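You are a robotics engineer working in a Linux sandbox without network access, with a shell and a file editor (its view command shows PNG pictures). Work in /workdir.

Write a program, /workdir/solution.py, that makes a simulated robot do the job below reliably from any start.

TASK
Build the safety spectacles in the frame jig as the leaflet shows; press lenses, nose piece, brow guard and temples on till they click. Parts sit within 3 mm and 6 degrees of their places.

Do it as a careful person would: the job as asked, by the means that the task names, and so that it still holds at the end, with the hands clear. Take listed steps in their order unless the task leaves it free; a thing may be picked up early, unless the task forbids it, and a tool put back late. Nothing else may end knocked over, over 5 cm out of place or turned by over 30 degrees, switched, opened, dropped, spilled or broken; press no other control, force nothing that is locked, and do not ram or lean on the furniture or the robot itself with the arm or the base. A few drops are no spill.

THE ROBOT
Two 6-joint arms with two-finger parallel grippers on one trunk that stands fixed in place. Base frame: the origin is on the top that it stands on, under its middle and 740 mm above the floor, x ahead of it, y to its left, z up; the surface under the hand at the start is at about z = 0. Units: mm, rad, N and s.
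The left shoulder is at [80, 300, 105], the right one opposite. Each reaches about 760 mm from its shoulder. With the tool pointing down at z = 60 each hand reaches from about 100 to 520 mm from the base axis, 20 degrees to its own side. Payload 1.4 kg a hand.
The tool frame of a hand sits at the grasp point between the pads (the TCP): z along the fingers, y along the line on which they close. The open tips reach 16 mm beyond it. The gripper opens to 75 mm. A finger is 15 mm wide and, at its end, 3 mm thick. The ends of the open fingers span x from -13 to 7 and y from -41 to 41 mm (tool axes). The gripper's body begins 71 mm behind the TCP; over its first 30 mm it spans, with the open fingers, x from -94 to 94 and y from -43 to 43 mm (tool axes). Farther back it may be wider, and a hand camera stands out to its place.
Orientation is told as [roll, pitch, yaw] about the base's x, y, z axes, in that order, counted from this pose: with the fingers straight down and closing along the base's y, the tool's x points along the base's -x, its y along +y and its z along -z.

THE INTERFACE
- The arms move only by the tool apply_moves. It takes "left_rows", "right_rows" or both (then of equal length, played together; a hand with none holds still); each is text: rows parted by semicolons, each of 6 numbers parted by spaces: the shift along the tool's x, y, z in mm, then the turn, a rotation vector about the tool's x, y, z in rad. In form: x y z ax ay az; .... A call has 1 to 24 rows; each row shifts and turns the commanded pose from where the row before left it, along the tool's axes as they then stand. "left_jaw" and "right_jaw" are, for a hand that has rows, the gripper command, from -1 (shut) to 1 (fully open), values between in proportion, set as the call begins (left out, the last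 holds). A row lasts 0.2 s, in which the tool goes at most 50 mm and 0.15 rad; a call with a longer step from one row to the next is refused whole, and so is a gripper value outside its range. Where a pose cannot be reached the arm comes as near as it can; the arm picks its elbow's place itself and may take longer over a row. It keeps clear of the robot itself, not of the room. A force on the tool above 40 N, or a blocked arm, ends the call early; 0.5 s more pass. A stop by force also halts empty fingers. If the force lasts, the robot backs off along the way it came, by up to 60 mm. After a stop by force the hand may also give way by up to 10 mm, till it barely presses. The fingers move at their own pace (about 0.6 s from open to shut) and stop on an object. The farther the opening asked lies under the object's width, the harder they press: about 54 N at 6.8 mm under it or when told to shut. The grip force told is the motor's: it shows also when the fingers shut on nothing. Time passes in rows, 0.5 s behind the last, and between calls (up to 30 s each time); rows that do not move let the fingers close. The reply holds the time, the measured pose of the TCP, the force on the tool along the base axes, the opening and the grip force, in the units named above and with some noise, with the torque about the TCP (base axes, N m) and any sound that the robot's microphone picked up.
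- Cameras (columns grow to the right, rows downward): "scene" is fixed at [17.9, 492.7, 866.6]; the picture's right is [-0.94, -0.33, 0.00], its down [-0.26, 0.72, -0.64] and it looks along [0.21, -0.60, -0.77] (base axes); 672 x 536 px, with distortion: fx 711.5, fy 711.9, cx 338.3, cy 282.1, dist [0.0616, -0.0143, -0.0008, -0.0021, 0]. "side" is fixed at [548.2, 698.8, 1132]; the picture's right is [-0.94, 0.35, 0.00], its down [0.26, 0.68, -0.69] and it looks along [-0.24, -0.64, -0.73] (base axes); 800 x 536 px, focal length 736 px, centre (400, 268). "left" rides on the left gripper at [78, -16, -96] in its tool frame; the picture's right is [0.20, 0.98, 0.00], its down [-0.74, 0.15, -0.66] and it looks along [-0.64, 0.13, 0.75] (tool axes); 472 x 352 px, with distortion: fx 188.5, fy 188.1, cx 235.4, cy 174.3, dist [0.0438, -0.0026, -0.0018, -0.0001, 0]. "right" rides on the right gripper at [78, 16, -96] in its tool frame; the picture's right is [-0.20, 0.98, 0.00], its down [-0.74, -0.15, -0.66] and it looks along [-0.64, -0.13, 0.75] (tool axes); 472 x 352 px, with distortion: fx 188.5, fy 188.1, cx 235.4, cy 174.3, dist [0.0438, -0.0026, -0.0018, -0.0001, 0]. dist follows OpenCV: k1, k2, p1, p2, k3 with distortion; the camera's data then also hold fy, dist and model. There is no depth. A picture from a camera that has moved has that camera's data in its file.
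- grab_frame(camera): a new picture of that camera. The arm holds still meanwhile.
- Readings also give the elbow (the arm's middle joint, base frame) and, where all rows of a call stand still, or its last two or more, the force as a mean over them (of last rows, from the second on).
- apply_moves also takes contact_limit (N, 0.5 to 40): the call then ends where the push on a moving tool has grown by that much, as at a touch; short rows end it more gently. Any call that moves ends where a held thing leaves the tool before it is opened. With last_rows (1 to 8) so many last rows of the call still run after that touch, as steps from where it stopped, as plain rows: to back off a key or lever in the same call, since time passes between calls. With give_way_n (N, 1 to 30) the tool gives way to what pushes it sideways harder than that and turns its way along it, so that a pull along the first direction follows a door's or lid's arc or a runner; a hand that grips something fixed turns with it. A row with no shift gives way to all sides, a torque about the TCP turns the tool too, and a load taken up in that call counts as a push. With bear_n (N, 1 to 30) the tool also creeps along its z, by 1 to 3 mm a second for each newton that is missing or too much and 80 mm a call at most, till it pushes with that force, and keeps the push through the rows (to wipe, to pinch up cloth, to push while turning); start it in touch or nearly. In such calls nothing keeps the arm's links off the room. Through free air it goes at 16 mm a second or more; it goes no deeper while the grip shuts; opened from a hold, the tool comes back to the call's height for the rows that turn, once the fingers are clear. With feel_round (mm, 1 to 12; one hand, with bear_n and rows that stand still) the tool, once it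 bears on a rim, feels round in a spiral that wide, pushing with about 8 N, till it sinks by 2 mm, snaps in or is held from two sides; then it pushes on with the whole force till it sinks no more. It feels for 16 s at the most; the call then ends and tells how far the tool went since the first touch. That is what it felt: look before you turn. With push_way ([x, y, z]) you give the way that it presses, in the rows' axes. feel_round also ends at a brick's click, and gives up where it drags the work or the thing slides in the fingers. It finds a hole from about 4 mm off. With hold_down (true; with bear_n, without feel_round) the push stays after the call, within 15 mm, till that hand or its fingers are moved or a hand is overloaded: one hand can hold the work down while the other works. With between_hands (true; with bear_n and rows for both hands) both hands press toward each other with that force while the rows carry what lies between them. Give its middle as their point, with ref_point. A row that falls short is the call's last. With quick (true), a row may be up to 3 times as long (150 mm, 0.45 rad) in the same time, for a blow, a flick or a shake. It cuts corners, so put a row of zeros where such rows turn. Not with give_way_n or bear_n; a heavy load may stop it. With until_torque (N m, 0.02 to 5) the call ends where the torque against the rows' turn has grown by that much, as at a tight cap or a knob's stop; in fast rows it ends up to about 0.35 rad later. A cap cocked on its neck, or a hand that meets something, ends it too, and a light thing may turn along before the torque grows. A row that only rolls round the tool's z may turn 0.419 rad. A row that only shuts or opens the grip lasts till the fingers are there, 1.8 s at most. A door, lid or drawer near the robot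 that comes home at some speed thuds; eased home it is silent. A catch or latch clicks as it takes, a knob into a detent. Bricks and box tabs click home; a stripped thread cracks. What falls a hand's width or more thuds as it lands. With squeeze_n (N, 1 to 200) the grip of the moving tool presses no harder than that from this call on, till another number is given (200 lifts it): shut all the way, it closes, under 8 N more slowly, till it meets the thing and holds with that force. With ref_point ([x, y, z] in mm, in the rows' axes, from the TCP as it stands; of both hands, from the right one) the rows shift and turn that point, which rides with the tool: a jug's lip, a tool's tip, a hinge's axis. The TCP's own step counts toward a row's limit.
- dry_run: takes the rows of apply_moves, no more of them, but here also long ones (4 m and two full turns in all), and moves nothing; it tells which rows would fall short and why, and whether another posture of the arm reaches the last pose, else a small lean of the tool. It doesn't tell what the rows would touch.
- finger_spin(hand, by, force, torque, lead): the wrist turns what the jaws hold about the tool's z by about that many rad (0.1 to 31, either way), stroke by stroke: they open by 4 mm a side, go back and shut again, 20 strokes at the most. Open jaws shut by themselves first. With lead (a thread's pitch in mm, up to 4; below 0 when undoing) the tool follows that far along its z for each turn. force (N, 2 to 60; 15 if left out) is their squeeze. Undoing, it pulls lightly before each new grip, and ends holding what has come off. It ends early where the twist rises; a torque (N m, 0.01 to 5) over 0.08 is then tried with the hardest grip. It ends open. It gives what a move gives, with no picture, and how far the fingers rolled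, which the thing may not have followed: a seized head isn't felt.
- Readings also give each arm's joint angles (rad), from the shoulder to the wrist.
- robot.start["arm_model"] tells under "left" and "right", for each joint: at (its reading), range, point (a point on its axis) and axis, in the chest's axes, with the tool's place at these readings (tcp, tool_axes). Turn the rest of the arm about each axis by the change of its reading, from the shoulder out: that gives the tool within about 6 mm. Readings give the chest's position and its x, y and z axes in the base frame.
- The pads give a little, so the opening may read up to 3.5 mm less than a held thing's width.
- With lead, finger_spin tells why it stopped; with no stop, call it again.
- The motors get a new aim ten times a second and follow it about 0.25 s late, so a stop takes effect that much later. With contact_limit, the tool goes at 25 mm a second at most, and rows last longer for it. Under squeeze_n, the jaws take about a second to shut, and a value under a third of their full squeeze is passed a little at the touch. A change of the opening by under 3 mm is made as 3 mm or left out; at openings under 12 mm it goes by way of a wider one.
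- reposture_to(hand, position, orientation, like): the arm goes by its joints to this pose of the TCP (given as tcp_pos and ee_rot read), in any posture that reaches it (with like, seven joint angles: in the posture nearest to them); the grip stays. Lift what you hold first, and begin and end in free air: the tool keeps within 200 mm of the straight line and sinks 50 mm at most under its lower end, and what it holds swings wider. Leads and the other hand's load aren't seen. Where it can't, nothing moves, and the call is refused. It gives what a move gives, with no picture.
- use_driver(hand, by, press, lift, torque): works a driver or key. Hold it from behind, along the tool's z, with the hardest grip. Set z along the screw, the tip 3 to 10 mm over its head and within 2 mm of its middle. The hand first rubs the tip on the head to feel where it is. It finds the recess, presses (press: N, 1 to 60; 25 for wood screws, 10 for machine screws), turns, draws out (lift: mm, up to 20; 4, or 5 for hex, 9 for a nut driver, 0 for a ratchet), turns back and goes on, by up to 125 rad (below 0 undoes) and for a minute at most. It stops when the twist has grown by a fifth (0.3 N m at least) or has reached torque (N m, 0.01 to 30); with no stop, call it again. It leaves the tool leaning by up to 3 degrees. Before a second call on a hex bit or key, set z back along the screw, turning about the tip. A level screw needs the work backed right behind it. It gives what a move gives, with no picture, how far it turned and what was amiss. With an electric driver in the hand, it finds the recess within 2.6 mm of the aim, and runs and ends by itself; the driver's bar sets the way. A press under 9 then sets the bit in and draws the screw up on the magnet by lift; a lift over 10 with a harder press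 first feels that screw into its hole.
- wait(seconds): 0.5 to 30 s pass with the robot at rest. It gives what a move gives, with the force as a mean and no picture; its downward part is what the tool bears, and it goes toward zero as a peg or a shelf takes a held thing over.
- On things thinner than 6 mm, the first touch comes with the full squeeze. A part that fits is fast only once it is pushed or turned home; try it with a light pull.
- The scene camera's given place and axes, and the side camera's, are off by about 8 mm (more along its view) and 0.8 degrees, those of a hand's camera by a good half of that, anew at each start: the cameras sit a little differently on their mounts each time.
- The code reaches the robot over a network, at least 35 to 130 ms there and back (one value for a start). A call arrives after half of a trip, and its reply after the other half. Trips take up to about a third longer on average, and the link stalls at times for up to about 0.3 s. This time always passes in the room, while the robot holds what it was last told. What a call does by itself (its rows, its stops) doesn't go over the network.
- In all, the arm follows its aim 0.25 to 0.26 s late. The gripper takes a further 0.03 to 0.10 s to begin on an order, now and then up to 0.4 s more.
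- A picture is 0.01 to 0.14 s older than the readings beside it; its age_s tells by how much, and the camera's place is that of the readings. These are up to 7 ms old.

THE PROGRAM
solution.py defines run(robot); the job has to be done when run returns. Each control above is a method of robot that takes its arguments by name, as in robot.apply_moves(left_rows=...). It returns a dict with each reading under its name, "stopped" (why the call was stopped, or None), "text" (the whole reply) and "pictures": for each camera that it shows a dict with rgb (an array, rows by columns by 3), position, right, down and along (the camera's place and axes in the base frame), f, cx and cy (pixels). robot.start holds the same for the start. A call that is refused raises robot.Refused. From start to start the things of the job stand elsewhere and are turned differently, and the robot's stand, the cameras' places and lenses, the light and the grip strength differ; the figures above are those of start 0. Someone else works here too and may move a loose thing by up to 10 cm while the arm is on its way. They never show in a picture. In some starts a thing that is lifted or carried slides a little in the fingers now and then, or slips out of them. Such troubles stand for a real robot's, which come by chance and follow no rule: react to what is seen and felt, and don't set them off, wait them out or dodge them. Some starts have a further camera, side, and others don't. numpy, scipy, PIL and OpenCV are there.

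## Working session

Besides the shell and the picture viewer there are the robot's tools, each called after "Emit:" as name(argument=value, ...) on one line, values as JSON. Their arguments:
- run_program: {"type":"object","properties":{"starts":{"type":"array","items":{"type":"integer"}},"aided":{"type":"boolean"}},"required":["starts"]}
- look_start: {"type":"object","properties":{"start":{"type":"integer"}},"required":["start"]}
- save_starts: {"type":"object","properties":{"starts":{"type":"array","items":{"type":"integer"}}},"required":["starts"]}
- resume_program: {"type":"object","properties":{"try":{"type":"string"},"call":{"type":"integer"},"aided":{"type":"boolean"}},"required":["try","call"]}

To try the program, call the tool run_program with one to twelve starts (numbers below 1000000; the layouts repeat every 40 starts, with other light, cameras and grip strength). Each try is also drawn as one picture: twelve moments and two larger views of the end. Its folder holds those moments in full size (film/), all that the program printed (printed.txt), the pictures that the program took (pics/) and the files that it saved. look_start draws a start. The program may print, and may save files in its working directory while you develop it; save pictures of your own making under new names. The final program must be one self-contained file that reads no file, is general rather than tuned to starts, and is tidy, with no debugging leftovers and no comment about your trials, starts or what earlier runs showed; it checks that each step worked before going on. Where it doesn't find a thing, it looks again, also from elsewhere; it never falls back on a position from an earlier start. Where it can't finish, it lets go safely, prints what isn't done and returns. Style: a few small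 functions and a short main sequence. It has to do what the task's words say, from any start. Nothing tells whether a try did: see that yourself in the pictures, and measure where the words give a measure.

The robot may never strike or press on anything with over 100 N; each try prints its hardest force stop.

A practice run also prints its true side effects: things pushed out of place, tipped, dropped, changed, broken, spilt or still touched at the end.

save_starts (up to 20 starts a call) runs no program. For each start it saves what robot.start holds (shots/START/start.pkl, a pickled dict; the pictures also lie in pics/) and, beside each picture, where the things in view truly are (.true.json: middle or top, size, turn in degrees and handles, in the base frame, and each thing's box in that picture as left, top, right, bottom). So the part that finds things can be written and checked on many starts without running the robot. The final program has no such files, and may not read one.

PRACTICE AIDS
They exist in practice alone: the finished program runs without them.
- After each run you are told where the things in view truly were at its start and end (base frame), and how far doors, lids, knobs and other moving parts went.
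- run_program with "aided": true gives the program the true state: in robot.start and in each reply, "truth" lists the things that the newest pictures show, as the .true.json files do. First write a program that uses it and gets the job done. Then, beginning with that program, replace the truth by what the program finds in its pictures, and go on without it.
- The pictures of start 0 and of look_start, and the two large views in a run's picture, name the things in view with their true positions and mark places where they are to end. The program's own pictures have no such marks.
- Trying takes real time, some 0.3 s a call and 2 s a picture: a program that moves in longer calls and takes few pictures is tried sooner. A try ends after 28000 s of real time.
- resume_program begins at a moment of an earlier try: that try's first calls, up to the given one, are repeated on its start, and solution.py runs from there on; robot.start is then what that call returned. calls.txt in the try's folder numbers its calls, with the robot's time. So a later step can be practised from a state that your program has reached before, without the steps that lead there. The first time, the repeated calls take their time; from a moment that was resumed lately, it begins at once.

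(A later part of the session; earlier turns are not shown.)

```bash
cd /workdir; cat src/g_job.py
```

```text
# ---------------------------------------------------------------- taking parts

def usable(bench, arm, part, place, grips, lift, slack):
    """The cost of each grip in which the arm can hold the part at a place and lift it; inf where it can't."""
    costs, widths = np.full(len(grips), np.inf), np.array([grip.width for grip in grips])
    tools = place @ np.array([grip.tool @ grip.skew for grip in grips]).reshape(-1, 4, 4)
    steep = np.flatnonzero(tools[:, 2, 2] < -0.3)
    if len(steep):
        (low, spare), (high, high_spare) = arm.solve(tools[steep]), arm.solve(shift(z=lift) @ tools[steep])
        spare = np.minimum(spare, high_spare)
        for width in set(widths[steep][spare > 0.05]):
            alike = (widths[steep] == width) & (spare > 0.05)
            way = np.linspace(low[alike], high[alike], 3).reshape(-1, 6)
            clear = bench.room(arm, way, width + slack, part, bench.parked(arm.other)).reshape(3, -1).min(0)
            costs[steep[alike]] = np.where(clear > 0.5, 0.1 / spare[alike] + 5 / clear, np.inf)
    return costs + [grip.cost for grip in grips] + 5 * np.arccos(np.clip(-tools[:, 2, 2], -1, 1))


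def seat_costs(bench, part, grips):
    place = bench.frame @ part.seat @ shift(z=min(part.entry, 2))
    costs, fine = np.full(len(grips), np.inf), [k for k, grip in enumerate(grips) if grip.cost < ROUGH]
    costs[fine] = usable(bench, bench.right, part, place, [grips[k]._replace(skew=np.eye(4)) for k in fine], part.entry + 14, 4)
    return costs


def table_costs(bench, part, place, grips):
    return usable(bench, bench.right, part, place, grips, 25, 10)


def widest(bench, arm, tool, width, part, need, stray=0):
    """The widest opening about a part that leaves the room needed, also if the hand strays by a share of the slack."""
    for slack in (40, 28, 18, 12):
        angles = arm.solve([shift(*step * [1, 1, 0]) @ tool for step in around(stray * slack)])[0]
        if bench.room(arm, angles, width + slack, part).min() > need:
            return width + slack
    return width + 8


def close_on(arm, part, place, grip):
    held = inv(arm.tool()) @ place
    arm.jaws(0, part.squeeze)
    print("  closed", arm.robot.n, arm.side, arm.opening(), "miss", fmt(inv(held), grip.tool))  #D
    if not 0.4 * grip.width < arm.opening() < grip.width + 3:
        arm.jaws(grip.width + 14)
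        arm.glide(arm.tool() @ shift(z=-25))
        raise Trouble(f"the fingers missed the {part.name}")
    squared = slid(held, -gap(held @ grip.tool @ TIPS, TIPS) * [0, 1, 0, 1, 0, 1])
    arm.load, arm.grip, arm.held = part, Grip(grip.tool, arm.opening(), grip.cost), squared


def look_again(bench, part, depth):
    """Corrects a part's place from where the right hand is; its height is known within depth."""
    fit = refit(bench, bench.right.look(), part, part.place, doubt([3, 3, depth], [0.7, 0.7, 2]))
    if fit.quality < 0.3 or apart(fit.place, part.place)[0] > 10:
        raise Trouble(f"the {part.name} is not where it was")
    part.place = fit.place


def feel_top(arm, part, tool):
    """Corrects the height of a flat part by touching its top with the shut fingertips."""
    top, tip, opening = carry(part.place, UP * part.crown / 2) + UP * part.crown / 2, lowest_tip(tool), arm.opening()
    arm.jaws(0)
    arm.glide(arm.tool(arm.hover(shift(*top - (tool @ tip)[:3, 3]) @ tool, tip, 8)))
    found = arm.feel(tip, top[2] + 1, top[2] - 8)
    rise = arm.level(tip) + FLEX - top[2]
    print("  top", arm.robot.n, found, round(rise, 2))  #D
    arm.land(tip, top[2] + rise + 10)
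    arm.jaws(opening)
    if not found:
        raise Trouble(f"the {part.name} is not to be felt")
    part.place = shift(z=rise) @ part.place


def pick(bench, part, grip):
    """Takes a part up from where it lies. At one that has fallen, the fingertips feel their way down."""
    arm, tool, part.misses = bench.right, grip.tool @ grip.skew, part.misses + 1
    flat_top = part.crown and part.shape is not GUARD and abs(part.place[2, 2]) > 0.98
    print("  pick", part.name, (tool @ TIPS)[:3, 3], "z", (part.place @ tool)[:3, 2], "y", (part.place @ tool)[:3, 1], round(grip.width, 1))  #D
    bench.open(arm, widest(bench, arm, part.place @ tool, grip.width, part, 0.3, 0.25))
    bench.travel(arm, arm.hover(part.place @ tool, TIPS, 25))
    look_again(bench, part, 1)
    if flat_top:
        feel_top(arm, part, part.place @ tool)
    arm.nudge(arm.hover(part.place @ tool, TIPS, 11))
    look_again(bench, part, 0.1 if flat_top else 1)
    tips = part.place @ tool @ TIPS
    arm.line_up(TIPS, tips, 0.7)
    if part.handled and part.shape not in (NOSE, GUARD) and not flat_top:
        arm.feel(TIPS, tips[2, 3], tips[2, 3] - 2)
    else:
        arm.settle(TIPS, (part.place @ grip.tool @ TIPS)[2, 3])
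    if arm.level(TIPS) > tips[2, 3] + 3.5:
        raise Trouble(f"the hand is held up over the {part.name}")
    place, part.handled = part.place, True
    close_on(arm, part, place, grip)
    part.place, part.misses = None, 0
    if snapped_in(bench, part, place):
        return withdraw(bench, part)
    arm.rise(25)


def let_go(bench, arm):
    part, arm.load = arm.load, None
    arm.jaws(widest(bench, arm, arm.tool(), arm.opening(), part, 3))


def put_down(bench, arm, place):
    part = arm.load
    bench.travel(arm, arm.reach(shift(z=25) @ place @ inv(arm.held)))
    arm.glide(arm.tool(arm.hover(place @ inv(arm.held), arm.held, 8)))
    arm.feel(arm.held, place[2, 3], place[2, 3] - 10)
    part.place, part.last_at = part.settled(arm.tool() @ arm.held), place[:3, 3] * [1, 1, 0]
    let_go(bench, arm)
    arm.rise(25)


def free_places(bench, arm, part, rest):
    """Poses of a part, in a rest, on free table before an arm."""
    base, dice = np.r_[arm.pivots[0, :2], 0], bench.dice
    blocks = [box for box in bench.blocks(part) if box[1][:2].min() < 1000]
    for _ in range(300):
        point = base + carry(turn(z=dice.uniform(-50, 75) * -np.sign(base[1])), (dice.uniform(200, 400), 0, 0))
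        place = shift(*point) @ turn(z=dice.uniform(0, 360)) @ rest
        if clearance(blocks, carry(place, part.shape.points[::10])) > 30:
            yield place


def set_aside(bench, arm):
    """Sets a hand's load down on free table, with the fingers over it; if possible before the right arm."""
    part, grip = arm.load, arm.grip._replace(tool=inv(arm.held))
    rest = DOWN @ arm.held
    rest = shift(z=-min(carry(rest, part.shape.points)[:, 2].min(), -18)) @ rest
    for before in (bench.right, arm):
        for place in free_places(bench, before, part, rest):
            if usable(bench, arm, part, place, [grip], 25, 10)[0] < np.inf:
                return put_down(bench, arm, place)
    raise Trouble(f"no room to set the {part.name} down")


def leaning(grip, rest):
    """A rest, leaning a little if the fingers then come more from above, so that a part drops into it; or None."""
    tool = rest @ grip.tool
    pitch = np.degrees(np.arctan2(tool[2, 0], -tool[2, 2]))
    lean = np.sign(pitch) * np.clip(abs(pitch) - 25, 0, 30 if rest[2, 2] > 0.9 else 16)
    if abs(pitch - lean) < (36 if rest[2, 2] > 0.9 else 46) and abs(tool[2, 1]) < 0.3:
        return twist(rest, np.r_[0, 0, 0, -np.radians(lean) * tool[:3, 1]])
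    return None


def stages(part, wanted):
    """The rests in which a part may be set down, each with the grips that lead on from there to a wanted one."""
    for rest in part.stages:
        yield rest, wanted
        wanted = wanted + [grip for grip in part.grips if leaning(grip, rest) is not None]


def spare_place(bench, part, grip, rest, wanted):
    """A pose on free table where the right hand can let the part drop into a rest for a wanted grip, or None."""
    options, lean = [], leaning(grip, rest)
    for place in free_places(bench, bench.right, part, rest) if lean is not None else ():
        release = on_table(part.shape, place @ inv(rest) @ lean)
        cost = table_costs(bench, part, shift(z=1) @ release, [grip])[0]
        cost += 2 * table_costs(bench, part, place, wanted).min() if cost < np.inf else 0
        options += [(cost, release)] if cost < np.inf else []
        if len(options) > 4:
            break
    return min(options, key=lambda option: option[0])[1] if options else None


MEETING = [240, -80, 130], [360, 50, 210]  # corners of the space in which parts pass from hand to hand


def passing_costs(given, grips, need):
    """The cost of passing a part from a grip to each of some others; inf unless the hands stay so many mm apart."""
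    points, radii = hand_balls(given.width + 12)
    giving, rooms = (points[None], radii), np.zeros(len(grips))
    tools = inv(given.tool) @ np.array([grip.tool for grip in grips]).reshape(-1, 4, 4)
    for width in {grip.width for grip in grips}:
        alike, (points, radii) = np.array([grip.width == width for grip in grips]), hand_balls(width + 24)
        rooms[alike] = np.min([between_bodies((carry(tools[alike] @ shift(z=-back), points), radii), giving)
                               for back in (0, 20)], 0)
    head_on = np.clip(-tools[:, 2, 2], 0, 1)
    return np.where(rooms > need, 40 / np.maximum(rooms, need) + 3 * head_on ** 2, np.inf)


def standoff(part, grip):
    """The step back from a grip that takes the fingers clear of the part."""
    x, _, z = carry(inv(grip.tool @ TIPS), part.shape.points).T
    return shift(z=min(z[abs(x) < 25].min(initial=0) - 12, -35))


def meeting(bench, part, giver, given, grip):
    """The giver's joint angles at which the other hand can well take the part in a grip, or None."""
    taker, dice = giver.other, bench.dice
    hands = [(arm, each.tool @ back) for arm, each in ((giver, given), (taker, grip))
             for back in (np.eye(4), standoff(part, each))]
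    places = np.array([pose(axes, dice.uniform(*MEETING)) for axes in Rotation.random(1500, random_state=dice).as_matrix()])
    places = places[np.argsort(-np.min([(places @ tool)[:, :3, 2] @ (np.mean(MEETING, 0) - arm.pivots[0] - 500 * UP)
                                        for arm, tool in hands], 0))[:300]]
    for enough in (0.35, 0.25, 0.2, 0.12):
        (giving, _, taking, waiting), spares = zip(*(arm.solve(places @ tool) for arm, tool in hands))
        spare = np.min([*spares, 1.6 - giving[:, 0], 1.6 - waiting[:, 0]], 0)  # swung farther, an arm is by the mast
        best = np.argsort(-spare)[:10]
        for k in best[spare[best] > enough]:
            bare = giver.body(giving[k], given.width + 12, loaded=False)
            if (bench.room(taker, [taking[k], waiting[k]], grip.width + 24, part, bare).min() > 3
                    and bench.room(giver, [giving[k]], given.width, part, bench.parked(taker))[0] > 10):
                return giving[k]
            spare[k] = 0
        places = np.array([twist(places[k], dice.normal(0, doubt(20, 14)) * share)
                           for k in np.argsort(-spare)[:10] for share in np.linspace(0, 1.2, 15)])
        places[:, :3, 3] = np.clip(places[:, :3, 3], *MEETING)
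    return None


def relays(part, wanted):
    """The grips of the left hand from which the right one can take over in a wanted grip, with the cost of that."""
    grips = [grip._replace(tool=grip.tool @ shift(z=3 * (part.shape is TEMPLE))) for grip in part.grips]
    costs = np.min([passing_costs(grip, grips, 8) for grip in wanted[::len(wanted) // 6 + 1]], 0)
    return [grip._replace(cost=grip.cost - ROUGH * (grip.cost >= ROUGH) + cost)
            for grip, cost in zip(grips, costs) if cost < np.inf]


def next_pass(bench, part, giver, given, chain, need):
    """The other hand's grip, so many mm clear of the given one, and the giver's joint angles for it; or None.

    The chain holds the grips to choose from, for each hand in its turn; the part must be able to pass through it all.
    """
    grips, *onward = chain
    costs = passing_costs(given, grips, need) + [grip.cost + bench.dice.uniform(0, 1) for grip in grips]
    for grip in [grips[k] for k in np.argsort(costs) if costs[k] < np.inf][:4 if need > 3 and not onward else 25]:
        angles = meeting(bench, part, giver, given, grip)
        if angles is not None and (not onward or next_pass(bench, part, giver.other, grip, onward, 8)):
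            return grip, angles
    return None


def passing_grip(bench, part, grips, wanted):
    """The one of some ranked grips from which the part is best passed to the left hand and back, or None."""
    onward = relays(part, wanted) if grips else []
    costs = [(passing_costs(grip, onward, 8) + [each.cost for each in onward]).min(initial=np.inf) + rank / 10
             for rank, grip in enumerate(grips[:24])]
    options = [grips[k] for k in np.argsort(costs) if costs[k] < np.inf][:8]
    return next((grip for grip in options if next_pass(bench, part, bench.right, grip, [onward, wanted], 8)), None)


def hand_over(bench, part, giver, wanted):
    taker, chain = giver.other, [wanted] if giver is bench.left else [relays(part, wanted), wanted]
    given = giver.grip._replace(tool=inv(giver.held))
    grip, angles = next_pass(bench, part, giver, given, chain, 3) or (None, None)
    if grip is None:
        raise Trouble(f"no way to pass the {part.name} from hand to hand")
    print("  pass", taker.side, (grip.tool @ TIPS)[:3, 3], "z", grip.tool[:3, 2], "x", grip.tool[:3, 0], passing_costs(giver.grip._replace(tool=inv(giver.held)), [grip], 0.1))  #D
    bench.travel(giver, angles)
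    bench.open(taker, grip.width + 24)
    bench.travel(taker, taker.reach(giver.tool() @ giver.held @ grip.tool @ standoff(part, grip)))
    for back, mm in ((14, 6), (0, 2), (0, 1.5)):
        sight_hands(bench, part, giver, mm, mm / 4)
        taker.glide(giver.tool() @ giver.held @ grip.tool @ shift(z=-back), 5)
    close_on(taker, part, giver.tool() @ giver.held, grip)
    let_go(bench, giver)
    giver.glide(giver.tool() @ standoff(part, given))
    bench.park(giver)


def table_turn(bench, part, grip, wanted):
    """Where the part could be set down from a grip to be taken anew, or None."""
    places = (spare_place(bench, part, grip, rest, onward) for rest, onward in stages(part, wanted))
    return next((place for place in places if place is not None), None)


def askew(grips, place):
    """The steeper of some grips, held off a little and turned one way or another: the fingers square the part."""
    skews = [(TIPS @ turn(x=lean, z=spin) @ shift(z=-back) @ inv(TIPS), np.hypot(lean, spin) / 6 + back)
             for lean, spin, back in product((-14, 0, 14), (-16, 0, 16), (1.5, 3))]
    return [grip._replace(skew=skew, cost=grip.cost + cost)
            for grip in grips if (place @ grip.tool)[2, 2] < -0.8 for skew, cost in skews]


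def ranked(bench, part, grips, costs):
    """The usable grips, best first. After picks that failed, chance has a say."""
    costs = costs + bench.dice.uniform(0, 3 * part.misses, len(costs))
    return [grips[k] for k in np.argsort(costs) if costs[k] < np.inf]


def first_grip(bench, part, wanted):
    """The best grip on the part as it lies: one that suits its seat, else one that leads on to a wanted grip."""
    square = [grip for grip in part.grips if grip.cost < DIAGONAL]
    for grips in (square, askew(square, part.place), part.grips, askew(part.grips, part.place)):
        costs = table_costs(bench, part, part.place, grips)
        later = seat_costs(bench, part, grips)
        print(part.name, "grips", len(grips), np.isfinite(later).sum(), np.isfinite(costs).sum(), "best", (costs / 2 + later).min(initial=99))  #D
        for grip in ranked(bench, part, grips, costs / 2 + later):
            return grip
        grips = ranked(bench, part, grips, costs)
        for rest, onward in stages(part, wanted):
            able = [grip for grip in grips if leaning(grip, rest) is not None]
            for grip in sorted(able, key=lambda grip: (leaning(grip, rest) @ grip.tool)[2, 2] > -0.8)[:8]:
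                if spare_place(bench, part, grip, rest, onward) is not None:
                    return grip
        if grip := passing_grip(bench, part, grips, wanted):
            return grip
    raise Trouble(f"no way to grip the {part.name}")


def snapped_in(bench, part, place):
    return bench.right.clicks > 0 and apart(place, bench.frame @ part.seat)[0] < 8


def lies_on_seat(bench, part):
    """Whether a loose part lies on its seat so that it need not be gripped; a temple is pressed home in the grip."""
    step = gap(part.place, bench.frame @ part.seat @ shift(z=2 * part.clicks))
    near = norm(step[:2]) < 2.5 and abs(step[2]) < 3.5 and norm(step[3:]) < 0.16
    return snapped_in(bench, part, part.place) or near and not (part.jammed or part.shape is TEMPLE)


def take_up(bench, part, wanted):
    """Finds a loose part and picks it up, unless it lies on its seat."""
    locate(bench, part)
    part.place = socket_down(bench, part) if part.shape is NOSE else part.place
    part.fitted, part.last_at = lies_on_seat(bench, part), part.middle() * [1, 1, 0]
    part.lost = part.jammed = False
    if part.fitted:
        part.place, bench.right.grip = bench.frame @ part.seat, wanted[0]
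    else:
        pick(bench, part, first_grip(bench, part, wanted))


def fetch(bench, part):
    """Gets the part onto its seat, or into the right hand in a grip that suits its seat."""
    right, at_seat = bench.right, seat_costs(bench, part, part.grips)
    wanted = [part.grips[k]._replace(cost=at_seat[k]) for k in np.argsort(at_seat) if at_seat[k] < at_seat.min() + 2.5]
    for _ in range(10 * bool(wanted)):
        if part.fitted or right.load and seat_costs(bench, part, [right.grip])[0] < np.inf:
            return
        if bench.left.load:
            hand_over(bench, part, bench.left, wanted)
        elif not right.load:
            take_up(bench, part, wanted)
        elif (place := table_turn(bench, part, right.grip._replace(tool=inv(right.held)), wanted)) is not None:
            put_down(bench, right, place)
        else:
            hand_over(bench, part, right, wanted)
    raise Trouble(f"no grip on the {part.name} that suits its seat")


# ---------------------------------------------------------------- fitting parts

def offset(bench, part):
    """How far the held part is beside its seat, and how high its feet are over it."""
    local = inv(bench.frame @ part.seat) @ bench.right.tool() @ bench.right.held
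    return local[:2, 3], carry(local, part.feet)[:, 2]


def likeliest(misses):
    """Where the way into the seat most likely is, after landings that missed it."""
    spots = np.array(list(product(np.linspace(-2, 2, 21), repeat=2)))
    chance = np.exp(-(spots ** 2).sum(1))
    for miss in misses:
        chance *= 1 - 0.8 * np.exp(-1.5 * ((spots - miss) ** 2).sum(1))
    return spots[np.argmax(chance)]


def land_at(bench, part, aim, inward, depth=7):
    """Lowers the held part at a spot beside its seat. Tells whether something has held it up within a depth."""
    arm, clear = bench.right, UP + bench.frame[:3, :3] @ inward
    spot = part.seat @ shift(*aim, part.entry)
    height = 10 if part.shape is GUARD else 7
    arm.nudge(arm.hover(bench.frame @ spot @ shift(*inward) @ inv(arm.held), arm.held, height), clear=clear)
    for within in (0.6, 0.35):
        sight_work(bench)
        goal = bench.frame @ spot
        arm.line_up(arm.held, goal, within, clear)
    held_up = arm.feel(arm.held, goal[2, 3] - 1, goal[2, 3] - depth)
    state(bench, part, f"landed {aim}")  #D
    return held_up


def sight_work(bench, touching=False):
    view = bench.right.look()
    sight_frame(bench, view)
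    sight_load(bench, view, touching)


def sunk(bench, part):
    return part.entry - offset(bench, part)[1].max()


def back_up(bench, part):
    if sunk(bench, part) > 5:
        bench.right.rise(sunk(bench, part) + 7, 4)
    else:
        bench.right.land(bench.right.held, (bench.frame @ part.seat)[2, 3] + part.entry + 8)


def feel_peg(bench, part):
    """Learns how deep a part sits in the fingers by setting it down on its short peg, well beside the hole."""
    for _ in range(2):
        held_up = land_at(bench, part, (3.5 if part.shape is NOSE else 7, 0), np.zeros(3), 11)
        sight_work(bench, held_up)
        back_up(bench, part)
        if held_up:
            return
    raise Trouble(f"the peg of the {part.name} is not to be felt")


def landings(bench, part):
    """Lowers the held part onto its peg or rim again and again, and yields whenever it has gone on."""
    arm, misses = bench.right, []
    inward = np.array([-np.sign(part.seat[0, 3]), 0, 0]) * (part.shape is TEMPLE)
    above = part.seat @ shift(*8 * inward + UP * (part.entry + 18))
    bench.travel(arm, arm.reach(bench.frame @ above @ inv(arm.held)))
    if part.shape is NOSE:  # it is still squeezed out of shape
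        sight_frame(bench, arm.look())
    else:
        sight_work(bench)
    if part.crown and part.sink:
        feel_peg(bench, part)
    for _ in range(12):
        held_up = land_at(bench, part, likeliest(misses), inward)
        sight_work(bench, held_up and -7 < sunk(bench, part) < (part.sink or 4))
        beside = offset(bench, part)[0]
        off = norm(beside)
        if off < 3.5 and sunk(bench, part) > part.sink if part.sink else off < 1.6 and sunk(bench, part) > -1.5:
            yield
        elif part.sink:
            misses.append(beside)
        back_up(bench, part)
    raise Trouble(f"the {part.name} does not find its seat")


def press(bench, part, rider):
    """Presses harder and harder till the part clicks, and once more. Tells whether it has stayed in."""
    arm, start = bench.right, bench.right.angles()
    for force in (7, 13, 18, 22, 26, 30, 34):
        clicked = arm.clicks > 0
        arm.push(start, rider, force)
        state(bench, part, force, rider)  #D
        if clicked or (arm.tool(start) @ rider - arm.tool() @ rider)[2, 3] > 16:
            break
    arm.push(start, rider, 2)
    return arm.clicks > 0


def press_crown(bench, part):
    """Presses a part that lies in its seat with the shut fingertips, turned as they held it."""
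    arm, grip = bench.right, bench.right.grip
    tip = lowest_tip(part.place @ grip.tool)
    crown = part.seat @ pose(grip.tool[:3, :3], (0, 1.5, part.crown + 2))
    arm.jaws(0)
    above = arm.hover(bench.frame @ crown @ inv(tip), tip, 10)
    if apart(arm.tool(), arm.tool(above))[0] > 50:
        bench.travel(arm, arm.hover(bench.frame @ crown @ inv(tip), tip, 25))
    arm.glide(arm.tool(above))
    sight_frame(bench, arm.look())
    goal = bench.frame @ crown
    arm.line_up(tip, goal, 0.6)
    clicked = arm.feel(tip, goal[2, 3] + 1, goal[2, 3] - 6) and press(bench, part, tip)
    arm.rise(20)
    return clicked


def slide_down(bench, part):
    """Takes a part down the hinge's tongue. Tells whether it is home."""
    arm = bench.right
    arm.glide(bench.frame @ part.seat @ shift(z=-1) @ inv(arm.held), 2.5)
    state(bench, part, "down")  #D
    if part.clicks:
        return press(bench, part, arm.held)
    arm.feel(arm.held, arm.level(arm.held) - 2, (bench.frame @ part.seat)[2, 3] - 5)
    sight_work(bench)
    return abs(offset(bench, part)[1].max()) < 3


def withdraw(bench, part):
    """Lets go of a part in its seat and draws the fingers off, watching that the frame does not come along."""
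    arm = bench.right
    let_go(bench, arm)
    part.place, part.fitted, start = bench.frame @ part.seat, True, arm.tool()
    for _ in range(3):
        with suppress(Trouble):
            arm.glide(shift(z=4) @ start @ shift(z=-18), 6)
            return sight_frame(bench, arm.look())
        arm.glide(start, 4)
        arm.glide(shift(*bench.frame[:3, 0] * np.sign((inv(bench.frame) @ start)[0, 3]) * 8) @ start, 4)
        start = arm.tool()
    raise Trouble("the frame is not in its place")


def place_on_seat(bench, part):
    for _ in landings(bench, part):
        if part.crown or slide_down(bench, part):
            return withdraw(bench, part)


def mount(bench, part):
    """Puts a part on its seat and checks that it is home: it has clicked, or for a shield, it is seen there."""
    arm = bench.right
    fetch(bench, part)
    if arm.load:
        place_on_seat(bench, part)
    for _ in range(2):
        if part.crown and arm.clicks < 1:
            press_crown(bench, part)
    if not (arm.clicks > 0 if part.clicks else seen_home(bench, part)):
        part.fitted, part.jammed, part.last_at = False, part.clicks, part.middle() * [1, 1, 0]
        raise Trouble(f"the {part.name} is not home")
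    print("FITTED", part.name, bench.robot.n)  #D


# ---------------------------------------------------------------- the job

TRIES = 8


def learn_hands(bench):
    """Lifts the hands clear and finds where their cameras sit."""
    for arm in (bench.right, bench.left):
        arm.glide(shift(z=50) @ arm.tool() @ turn(y=-12), 30)
        for _ in range(4):
            if find_eye(arm):
                break
            arm.glide(shift(x=-30, z=10) @ arm.tool() @ turn(y=-8, z=20), 30)
    bench.park(bench.left)


def learn_right_arm(bench):
    find_frame(bench)
    calibrate(bench, bench.right, 5, 175)
    feel_eye(bench)
    calibrate(bench, bench.right, 8, 175)


def survey(bench):
    """Finds all parts, the tall ones from close by."""
    search(bench, bench.parts[6:] + bench.parts[:6])
    bench.unseen = []
    for part in bench.parts[6:] + bench.parts[4:6]:
        locate(bench, part)


def learn_left_arm(bench):
    bench.park(bench.right)
    calibrate(bench, bench.left, 5, 230)
    bench.park(bench.left)


def back_off(bench):
    """Takes the hands off whatever they were at, first letting go of what has snapped in or hangs by an end."""
    for arm in (bench.left, bench.right):
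        with suppress(Trouble):
            if arm.load and snapped_in(bench, arm.load, arm.tool() @ arm.held):
                withdraw(bench, arm.load)
            if not arm.load and arm.pinches():
                arm.jaws(arm.opening() + 14)
            if arm.tool()[2, 3] < 110:
                arm.rise(20)
            elif not arm.load and apart(arm.tool(), arm.other.tool())[0] < 120:
                arm.jaws(45)
                arm.glide(arm.tool() @ shift(z=-35))
    with suppress(Trouble):
        if bench.frame is not None and not bench.left.load:
            bench.park(bench.left)


def clear_hands(bench):
    """Sets down whatever the hands still hold and takes them away from the work."""
    for arm in sorted((bench.left, bench.right), key=lambda arm: bool(arm.load)):
        for _ in range(3):
            with suppress(Trouble):
                if arm.load:
                    set_aside(bench, arm)
                bench.park(arm)
                break
            back_off(bench)


def insist(bench, step, *arguments):
    """Does a step. After a trouble it backs off and does it again, every third time with empty hands."""
    for attempt in range(1, TRIES + 1):
        try:
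            return step(bench, *arguments)
        except Trouble as trouble:
            print(f"Trouble {bench.robot.n}: {trouble}.")  #D
            if bench.robot.n > LIMIT: raise  #D
            print(f"Setback: {trouble}.")
            back_off(bench)
            if attempt == TRIES:
                raise
            if attempt % 3 == 0:
                clear_hands(bench)


def run(robot):
    bench = Bench(robot)
    to_do = list(bench.parts)
    with suppress(Trouble):
        for step in (learn_hands, learn_right_arm, survey, learn_left_arm):
            insist(bench, step)
        while to_do:
            checkpoint(bench, to_do[0])  #D
            bench.right.clicks = 0
            insist(bench, mount, to_do[0])
            to_do.pop(0)
    clear_hands(bench)
    print("Not done: " + ", ".join(part.name for part in to_do) if to_do else "Done: all parts are home.")
```

```bash
cd /workdir; cat src/f_look.py
```

```text
# ---------------------------------------------------------------- looking

def hidden(bench, view, *without):
    """What the robot and the fitted parts cover in a view, but for some parts or an arm's fingers."""
    things = [(part.shape.solids, part.place) for part in bench.parts if part.fitted and part not in without]
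    things += [(BASES + MAST * int(view.camera[2, 3] > 600), np.eye(4))]
    balls = []
    for arm in (bench.right, bench.left):
        things.append((finger_solids(arm.opening()) * (arm not in without) + palm_solids(arm.opening()), arm.tool()))
        things += [(arm.load.shape.solids, arm.tool() @ arm.held)] if arm.load and arm.load not in without else []
        (centres,), radii = arm.body(arm.angles(), 0)
        balls += zip(carry(inv(view.camera), centres[:21]), radii)
    mask = view.mask(things)
    for centre, radius in balls:
        if centre[2] > 3 * radius:
            size = FINE * view.focal[0] * radius / centre[2]
            cv2.circle(mask, view.spots(centre[None])[0].astype(int), int(size), 1, -1)
    return mask


def viewpoints(bench, arm, point, distance, toward=(0, 0, -1), spread=0.35):
    """Clear joint angles from which the hand's camera sees a point over the fingers, in about the direction toward."""
    ray = np.array([-0.3, -0.06 * np.sign(arm.eye[1, 3]), 0.95])
    back = inv(pose(Rotation.align_vectors([ray], [(0, 0, 1)])[0].as_matrix(), arm.eye[:3, 3] + distance * ray))
    along = pose(Rotation.align_vectors([toward], [(0, 0.01, 1)])[0].as_matrix(), point)
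    leans = sorted(bench.dice.normal(0, spread, (300, 2)), key=norm)
    angles, room = arm.solve([along @ twist(turn(z=bench.dice.uniform(0, 360)), np.r_[0, 0, 0, lean, 0]) @ back
                              for lean in leans])
    angles = angles[room > 0.08][:80]
    return angles[bench.room(arm, angles, arm.opening()) > 15] if len(angles) else angles


def look_at(bench, arm, point, distance, toward=(0, 0, -1), spread=0.35, unlike=()):
    """A view of a point from about so far, if possible from elsewhere than the views in unlike."""
    for wider in (1, 1.15, 1.3, 1.6):
        options = viewpoints(bench, arm, point, distance * wider, toward, spread * wider ** 2)
        if len(options):
            costs = norm(options - arm.angles(), axis=1) + np.arange(len(options)) / 8
            for view in unlike:
                costs -= np.minimum(norm((arm.chain(options)[0] @ arm.eye - view.camera)[:, :3, 3], axis=1), 100) / 6
            bench.travel(arm, options[np.argmin(costs)])
            return arm.look()
    raise NoWay("no clear place to look from")


def find_eye(arm):
    """Learns where the camera truly sits from its picture of the open fingers."""
    view, opening = arm.look(), arm.opening()
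    view.camera = arm.eye
    palm = view.mask([(palm_solids(opening), np.eye(4))])
    fit = fit_near(Shape(finger_solids(opening), GREY), view, palm, np.eye(4), doubt(6, 0.3), 5)
    print("eye", arm.side, fmt(fit.place), round(fit.quality, 2), fit.values[-1])  #D
    arm.eye = inv(fit.place) @ arm.eye if fit.quality > 0.7 else arm.eye
    return fit.quality > 0.7


def anchored(bench, view, mm):
    """The view, with its camera, which may be so many mm off, set right by the frame if that shows well."""
    bench.note_frame(flat(bench.frame))
    fit = fit_near(FRAME, view, hidden(bench, view), bench.frame, doubt(mm, 0.8), mm)
    print("  anchor", bench.robot.n, fmt(fit.place, bench.frame), round(fit.quality, 2), fit.counts)  #D
    if fit.quality > 0.55 and fit.counts[0] > 120:
        view.camera = bench.frame @ inv(fit.place) @ view.camera
    return view


def fixed_views(bench):
    for camera in sorted(set(bench.robot.start["pictures"]) - {"left", "right"}):
        picture = bench.robot.grab_frame(camera=camera)["pictures"][camera]
        view = View(picture, camera_pose(picture))
        yield view if bench.frame is None else anchored(bench, view, 15)


def overviews(bench, near=None):
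    """Views of the bench: of a point from the right hand, from the fixed cameras, then of one place after another."""
    views = []
    for _ in range(0 if near is None else 3):
        with suppress(NoWay):
            views.append(look_at(bench, bench.right, near, 210, unlike=views))
            yield views[-1]
    if bench.frame is not None:
        bench.park(bench.right)
    yield from fixed_views(bench)
    for reach, bearing in product((260, 400, 170), (25, -15, 55, 5, -45, 40)):
        point = np.r_[bench.right.pivots[0, :2], 0] + carry(turn(z=bearing), (reach, 0, 0))
        with suppress(NoWay):
            yield look_at(bench, bench.right, point, 250)


def spot_frame(bench, view):
    fits = spot(view, hidden(bench, view), FRAME, UPRIGHT, lambda point: 100 < point[0] < 480 and abs(point[1]) < 500)
    return fits[0].place if fits and fits[0].quality > 0.6 and fits[0].misfit < 0.12 else None


def find_frame(bench):
    for view in overviews(bench):
        place = spot_frame(bench, view)
        if place is not None:
            bench.frame = flat(place)
            return
    raise Trouble("the frame is not to be seen")


def calibrate(bench, arm, count, distance):
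    """Learns the errors of an arm's joint readings from views of the frame; the right arm also fixes its place."""
    seen, used, first = arm.seen, [arm.angles()] + [readings for readings, _ in arm.seen], flat(bench.frame)
    scales = np.r_[[0.04] * 6, 2, 2, 2, [20, 20, 0.05] if arm is bench.right else [0.1, 0.1, 0.001]]

    def adopt(values):
        arm.bias, bench.frame = values[:6], twist(first, np.r_[values[9:11], 0, 0, 0, values[11]])
        arm.move_base(shift(*(arm.home - arm.tool(arm.zero + arm.bias) - arm.base)[:3, 3] + values[6:9]))

    def misses(shares):
        adopt(shares * scales)
        cameras = arm.chain([readings + arm.bias for readings, _ in seen])[0] @ arm.eye
        steps = gap(cameras @ np.array([local for _, local in seen]) @ shift(z=25), bench.frame @ shift(z=25))
        return np.r_[(steps * [1, 1, 1, 150, 100, 150]).ravel(), shares]

    for attempt in range(count + 8):
        options = viewpoints(bench, arm, carry(bench.frame, (0, 0, 25)), distance + 10 * attempt % 70, spread=0.45)
        if len(options):
            novelty = norm((options[:, None] - used) * [3, 2, 2, 2, 2, 1], axis=2).min(1)
            used.append(options[np.argmax(novelty) if seen else 0])
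            bench.travel(arm, used[-1])
            view = arm.look()
            guess = bench.frame if len(seen) > 1 else spot_frame(bench, view)
            fit = fit_near(FRAME, view, hidden(bench, view), bench.frame if guess is None else guess, doubt(15, 5), 6)
            print("cal", fmt(fit.place, bench.frame), round(fit.quality, 2), fit.counts, fit.values[-1].round(2))  #D
            if fit.quality > 0.7 and fit.counts[0] > 150:
                seen.append((arm.angles() - arm.bias, inv(view.camera) @ fit.place))
                result = least_squares(misses, np.zeros(12), loss="soft_l1").x
                adopt(result * scales)
        if len(seen) >= count:
            print("bias", arm.side, arm.bias * 1e3, arm.base[:3, 3], fmt(bench.frame), np.std(misses(result)[:-12].reshape(-1, 6), 0))  #D
            return
    raise Trouble("the frame is not to be seen from the hand")


def known_things(bench, part, view):
    """What in a view is known not to be a part that is looked for."""
    things = [(other.shape.solids, shift(*step) @ other.place) for other in bench.parts
              if other.place is not None and other is not part for step in around(4)[:7 if other.shape is TEMPLE else 1]]
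    alike = part.shape is TEMPLE or part.shape.paint is BLACK and not part.handled
    return hidden(bench, view, part) | view.mask(things + [(FRAME.solids, bench.frame)] * alike)


def lately_at(part, point):
    return part.last_at is not None and norm((point - part.last_at)[:2]) < 130


def on_bench(bench, part, point):
    """Whether a point is where a part may be."""
    x, y, _ = carry(inv(bench.frame), point)
    on_jig = abs(x) < 95 and abs(y) < 45
    return (-340 < x < 335 and -330 < y < 210 or lately_at(part, point)) and not (on_jig and part.stands())


def spot_part(bench, part, view, kind):
    """Fits of a kind of part to what in a view may be the part."""
    return spot(view, known_things(bench, part, view), kind.shape, kind.ways_to_lie(), partial(on_bench, bench, part))


def sighting(bench, part, view, shunned):
    """Roughly where a view shows a part, away from shunned points, or None. Where it fell, a poor likeness will do."""
    for fit in spot_part(bench, part, view, part):
        middle = carry(fit.place, part.shape.middle)
        if ((fit.quality > 0.45 and fit.misfit < 0.13 or part.handled and lately_at(part, middle) and fit.quality > 0.3)
                and all(norm((middle - point)[:2]) > 25 for point in shunned)):
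            print("found", bench.robot.n, part.name, middle, round(fit.quality, 2), round(fit.misfit, 3))  #D
            return fit.place
    return None


def search(bench, parts, shunned=()):
    """Finds roughly where parts are."""
    for view in overviews(bench, parts[0].last_at):
        for part in parts:
            taken = [twin.middle() for twin in bench.twins(part) if twin.place is not None and twin.stands()]
            if part.place is None:
                bench.note(part, sighting(bench, part, view, [*shunned, *taken]))
        if all(part.place is not None for part in parts):
            return
    raise Trouble("not to be seen: " + ", ".join(part.name for part in parts if part.place is None))


def refit(bench, view, part, place, doubts):
    fit = fit_near(part.shape, view, hidden(bench, view, part), place, doubts, 2.5)
    print("  refit", bench.robot.n, part.name, fit.values[:6] * DEG, round(fit.quality, 2), fit.counts, fit.values[-1].round(2))  #D
    snap(bench, [view], part, fit.place)  #D
    return fit


def same_patch(patch, view, cover, shape):
    """The patch in another view that shows the same thing, in a list that is empty if there is none."""
    eye = patch.view.camera[:3, 3]
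    line = eye + np.outer(np.linspace(0, 70, 30) - eye[2], patch.ray / patch.ray[2]) - view.camera[:3, 3]
    options = [(norm(np.cross(line, other.ray), axis=1).min() / shape.size + abs(np.log(other.span / patch.span)) / 10, other)
               for other in patches(view, cover, shape, lambda point: True)]
    return [other for miss, other in sorted(options, key=lambda option: option[0])[:1] if miss < 0.3]


def look_over(bench, part, place, spread=0.35, unlike=()):
    """A close view of a part at a place, from above. A thin part is seen from its side too, a long one across."""
    middle = carry(place, part.shape.middle)
    side = place[:3, 0] * np.sign(place[1, 0] + place[0, 0] / 3) * (not part.crown and abs(place[2, 0]) < 0.5)
    if part.shape is TEMPLE and unlike and not part.stands():
        side = np.cross(place[:3, 2], UP)
        side *= np.sign(side @ (middle - unlike[-1].camera[:3, 3]))
    view = look_at(bench, bench.right, middle, max(150, 1.45 * part.shape.size), -UP - 0.7 * side, spread, unlike)
    return anchored(bench, view, 4) if part.handled and norm(middle - bench.frame[:3, 3]) < 140 else view


def fit_loose(bench, part, fits):
    """The fit of a part to the patch of the first of some fits and to a view from elsewhere. It may lean on things."""
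    shape, first = part.shape, fits[0].patch
    view = look_over(bench, part, fits[0].place, 0.45, [first.view])
    cover = known_things(bench, part, view)

    def fitted(guess, doubts, only=None):
        middle, back = shift(*carry(guess, shape.middle)), shift(*-carry(guess, shape.middle)) @ guess
        sights = sights_of(shape, first.view, first.hidden, lambda values: twist(middle, values) @ back)
        sights += sights_of(shape, view, cover, lambda values: twist(twist(middle, values), values[6:]) @ back)
        sights = [sight for sight in sights if only in (None, sight.shape.paint)]
        return Fit(sights, np.r_[doubts, doubt(1, 0.5)], (6, 4, 3, 2, 2))

    pair = [first] + same_patch(first, view, cover, shape)
    guesses = [lay(shape, rest, pair, bench.dice)[0][1] for rest in part.ways_to_lie()]
    leaning = [fitted(guess, doubt(8, 20)) for guess in guesses + [fit.place for fit in fits[:2]] + [part.place]]
    leaning = sorted(leaning, key=lambda fit: -fit.score * (carry(fit.place, shape.points)[:, 2].min() > -4))
    lying = [fitted(part.settled(fit.place), doubt([8, 8, 2], [1, 1, 15])) for fit in leaning[:2] + fits[:1]]
    fit = max(lying + leaning[:1], key=lambda fit: fit.score * (1.15 if fit in lying else 1))
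    if [sight.shape.paint for sight in fit.sights] == [BLACK, WHITE] * 2:  # a lens: its side blurs its outline
        label = fitted(fit.place, doubt(8, 0.3), WHITE)
        print("   label", label.values[:3], label.qualities)  #D
        fit.place = label.place if label.qualities.min() > 0.7 else fit.place
    print("  loose", bench.robot.n, part.name, len(pair), carry(fit.place, part.shape.middle), fit.place[2, :3], fit.qualities, [round(f.score) for f in lying], [round(f.score) for f in leaning])  #D
    snap(bench, [first.view, view], part, fit.place)  #D
    return fit


def close_look(bench, part, kind, view):
    """The fit of a kind of part to a view of where the part should be, or None."""
    def way(fit):
        return norm(carry(fit.place, kind.shape.middle) - part.middle())

    reach = 130 if not part.stands() else 90 if part.shape is TEMPLE else 35
    fits = [fit for fit in spot_part(bench, part, view, kind) if way(fit) < reach]
    print("locate", bench.robot.n, kind.name, " ".join(f"{f.quality:.2f}/{f.misfit:.3f}/{f.counts[0]}" for f in fits))  #D
    if part.stands():
        fit = max((refit(bench, view, kind, kind.settled(guess), doubt([5, 5, 1.5], [1, 1, 5]))
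                   for guess in [fit.place for fit in fits[:1]] + [part.place]), key=lambda fit: fit.score)
    elif fits:
        fit = fit_loose(bench, kind, fits)
    else:
        return None
    return fit if fit.share > 0.55 else None


def socket_down(bench, part):
    """The nose piece's pose with its two like faces told apart: the lower one has the dark socket."""
    normal = part.place[:3, 2] * np.sign(part.place[:3, 2] @ (bench.right.pivots[0] + 900 * UP - part.middle()))
    views = []
    for _ in range(4):
        views.append(look_at(bench, bench.right, part.middle(), 140, -UP - normal, 0.25, views))
        place = refit(bench, views[-1], part, part.place, doubt(2, 2)).place
        camera = carry(inv(place), views[-1].camera[:3, 3]) - 6 * UP
        if abs(camera[2]) > 0.4 * norm(camera):
            face = carry(place, list(product((-4.2, 0, 4.2), (-1.5, 0, 1.5), [12 * (camera[2] > 0)])))
            rim, middle, other_rim = views[-1].colours(views[-1].project(face).reshape(3, 3, 2))[..., 1].mean(1)
            print("  socket", bench.robot.n, camera / norm(camera), rim, middle, other_rim)  #D
            flipped = (middle < 0.75 * min(rim, other_rim)) == (camera[2] > 0)
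            return part.place @ shift(z=12) @ turn(y=180) if flipped else part.place
    return part.place


def locate(bench, part):
    """Finds from close by just how a part lies; where it is not, searches again."""
    shunned, views, seat = [], [], bench.frame @ part.seat
    if part.lost and part.place is None and norm((part.last_at - seat[:3, 3])[:2]) < 45:
        part.place = seat
    for _ in range(12):
        if part.place is None:
            search(bench, [part], shunned)
        try:
            views.append(look_over(bench, part, part.place, unlike=views))
        except NoWay:
            shunned, views, part.place = shunned + [part.middle()], [], None
            continue
        kinds = [part] + [twin for twin in bench.twins(part)
                          if twin.shape is not part.shape and not (twin.handled or part.handled)]
        fits = {kind: close_look(bench, part, kind, views[-1]) for kind in kinds}
        kind = max(kinds, key=lambda kind: fits[kind].score if fits[kind] else 0)
        if kind is not part:
            part.place, views = kind.place, []
        if fits[kind]:
            bench.note(kind, fits[kind].place)
            if kind is part:
                return
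        elif len(views) > 2 and part.stands():
            part.handled, views = True, []
        elif len(views) > 1 and not part.stands():
            shunned, views, part.place = shunned + [part.middle()], [], None
    raise Trouble(f"the {part.name} is not to be seen from close by")


FIRM, IN_HAND, SLID = doubt(0.6, 0.5), doubt([2, 0.7, 2], [0.7, 2, 0.7]), doubt([6, 0.7, 6], [0.7, 15, 0.7])


def slid(held, step):
    """The pose in the tool of a part that has slid about the fingertips."""
    return twist(TIPS, step) @ inv(TIPS) @ held


def sight_frame(bench, view):
    """Notes how the frame, with the parts that are fast on it, lies as the right hand has it before it."""
    guess, fast = flat(bench.frame), [part for part in bench.parts if part.fitted and part.crown]
    sights = [Sight(FRAME, view, hidden(bench, view) | view.mask([(JIG_STOPS, guess)]), partial(twist, guess))]

    def where(k, values):
        return twist(guess, values) @ shift(*values[6 + 2 * k:8 + 2 * k]) @ fast[k].seat

    for k, part in enumerate(fast):
        cover = hidden(bench, view, *bench.parts[:max(bench.parts.index(part) + 1, 2)])
        sights.append(Sight(part.shape.faces[0][-1], view, cover, partial(where, k)))
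    doubts = np.r_[doubt([3, 3, 1.5], [0.5, 0.5, 1]), [0.5] * 2 * len(fast)]
    fit = Fit(sights, doubts, (7, 5, 3, 2, 2))
    fit = fit if fit.share > 0.75 else max(fit, best_fit(sights, doubts, around(3)[1:]), key=lambda fit: fit.score)
    print("  frame", bench.robot.n, fmt(fit.place), round(fit.share, 2), fit.qualities, fit.counts, fit.values[6:6 + 2 * len(fast)])  #D
    if max(fit.share, fit.quality - 0.2) < 0.45:
        snap(bench, [view], None, bench.frame, "lost")  #D
        raise Trouble("the frame is not in its place")
    bench.note_frame(fit.place)


def seen_home(bench, part):
    """Whether a look from one place or another, over the frame's middle, shows a part in its seat."""
    views, outward = [], bench.frame[:3, 0] * np.sign(part.seat[0, 3])
    for _ in range(4):
        views.append(look_at(bench, bench.right, part.middle(), 160, 0.8 * outward - UP, unlike=views))
        sight_frame(bench, views[-1])
        fit = refit(bench, views[-1], part, part.place, doubt([1, 1, 2], 1.5))
        if (fit.qualities > (0.5, 0.6)).any() and fit.counts.sum() > 40 and apart(fit.place, part.place)[0] < 4:
            return True
    return False


def sight_load(bench, view, touching=False):
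    """Notes how the part sits in the right hand. Its touch on the peg or rim tells the depth that a picture doesn't."""
    part, held, tool = bench.right.load, bench.right.held, bench.right.tool()
    sights = sights_of(part.shape, view, hidden(bench, view, part), lambda values: tool @ slid(held, values))

    def felt(values):
        feet = carry(inv(bench.frame @ part.seat) @ sights[0].where(values), part.feet)
        return (feet[:, 2].min() - part.entry) / 0.3 * touching

    fit = Fit(sights, FIRM * ([4, 1, 4, 1, 1, 1] if touching else 1), (2, 2, 2), felt=felt)
    for doubts, tilts, gain in ((IN_HAND, [0], 1.2), (SLID, (-0.25, 0, 0.25), 1.8)):
        if fit.qualities[0 if part.shape is TEMPLE else -1] < 0.7:
            starts = [(x, 0, z, 0, tilt, 0) for x, z, tilt in product((-4, 0, 4), (-2, 2), tilts)]
            moved = best_fit(sights, doubts, starts, felt=felt)
            print("   moved?", moved.values[:6] * DEG, moved.qualities, moved.counts, round(moved.score / (fit.score + 1), 2))  #D
            fit = moved if moved.score > gain * fit.score and moved.share > 0.55 else fit
    bench.right.held = slid(held, fit.values)
    print("  load", bench.robot.n, "touch" * bool(touching), fit.values[:6] * DEG, fit.qualities, fit.counts, fit.values[6:], "off", fmt(fit.place, bench.frame @ part.seat))  #D
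    snap(bench, [view], part, fit.place, "touch" * bool(touching))  #D


def feel_eye(bench):
    """Learns how far the right fingertips are from their camera by touching the frame's brow with them."""
    arm, brow = bench.right, shift(47, 20, FRAME_TOP) @ turn(z=90) @ DOWN
    arm.jaws(0)
    bench.travel(arm, arm.hover(bench.frame @ brow @ inv(TIPS), TIPS, 20))
    arm.nudge(arm.hover(bench.frame @ brow @ inv(TIPS), TIPS, 12))
    sight_frame(bench, arm.look())
    arm.line_up(TIPS, bench.frame @ brow, 1)
    found = arm.feel(TIPS, FRAME_TOP + 3, FRAME_TOP - 9)
    sight_frame(bench, arm.look())
    local = inv(bench.frame) @ arm.tool()
    arm.rise(40)
    bench.open(arm, 75)
    if not found:
        raise Trouble("the frame is not to be felt")
    ray = (TIPS - arm.eye)[:3, 3]
    arm.eye = shift(*ray * ((local @ lowest_tip(local))[2, 3] - FRAME_TOP) / (local[2, :3] @ ray)) @ arm.eye
    print("felt eye", fmt(local @ TIPS)[:3], local[2, :3])  #D


def sight_hands(bench, part, giver, mm, degrees):
    """Learns from both hands' cameras how a part sits in the giver's hand and how the hands stand to each other."""
    right, left, held = bench.right, bench.left, giver.held
    views, tools = {arm: arm.look() for arm in (right, left)}, {arm: arm.tool() for arm in (right, left)}
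    tips = tools[left] @ TIPS

    def error(values):
        return twist(tips, values[6:]) @ inv(tips)

    def seen(owner, looker, local):
        """Where the camera of one hand, taken to be where it is read, sees what rides with either hand."""
        def where(values):
            moves = {right: np.eye(4), left: error(values)}
            return inv(moves[looker]) @ moves[owner] @ tools[owner] @ local(values)
        return where

    sights = [sight for arm, view in views.items() for sight in
              sights_of(part.shape, view, hidden(bench, view, part), seen(giver, arm, partial(slid, held)))]
    sights += [Sight(Shape(finger_solids(arm.opening()), GREY, 2.5), views[other], hidden(bench, views[other], arm),
                     seen(arm, other, lambda values: np.eye(4))) for arm, other in ((right, left), (left, right))]
    fit = best_fit(sights, np.r_[IN_HAND, doubt(mm, degrees)], [np.r_[0, 0, 0, 0, 0, 0, step] for step in around(mm)])
    print("  hands", bench.robot.n, "slid", fit.values[:6] * DEG, "left", fit.values[6:12] * DEG, fit.qualities, fit.counts)  #D
    if fit.qualities[:-2].max() < 0.5 or mm > 3 and fit.qualities[-2:].max() < 0.5:
        raise Trouble(f"the {part.name} is not as expected in the hand")
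    giver.held = slid(held, fit.values)
    left.move_base(error(fit.values))
    views[left].camera = error(fit.values) @ views[left].camera  #D
    snap(bench, views.values(), part, giver.tool() @ giver.held, "hands")  #D
```

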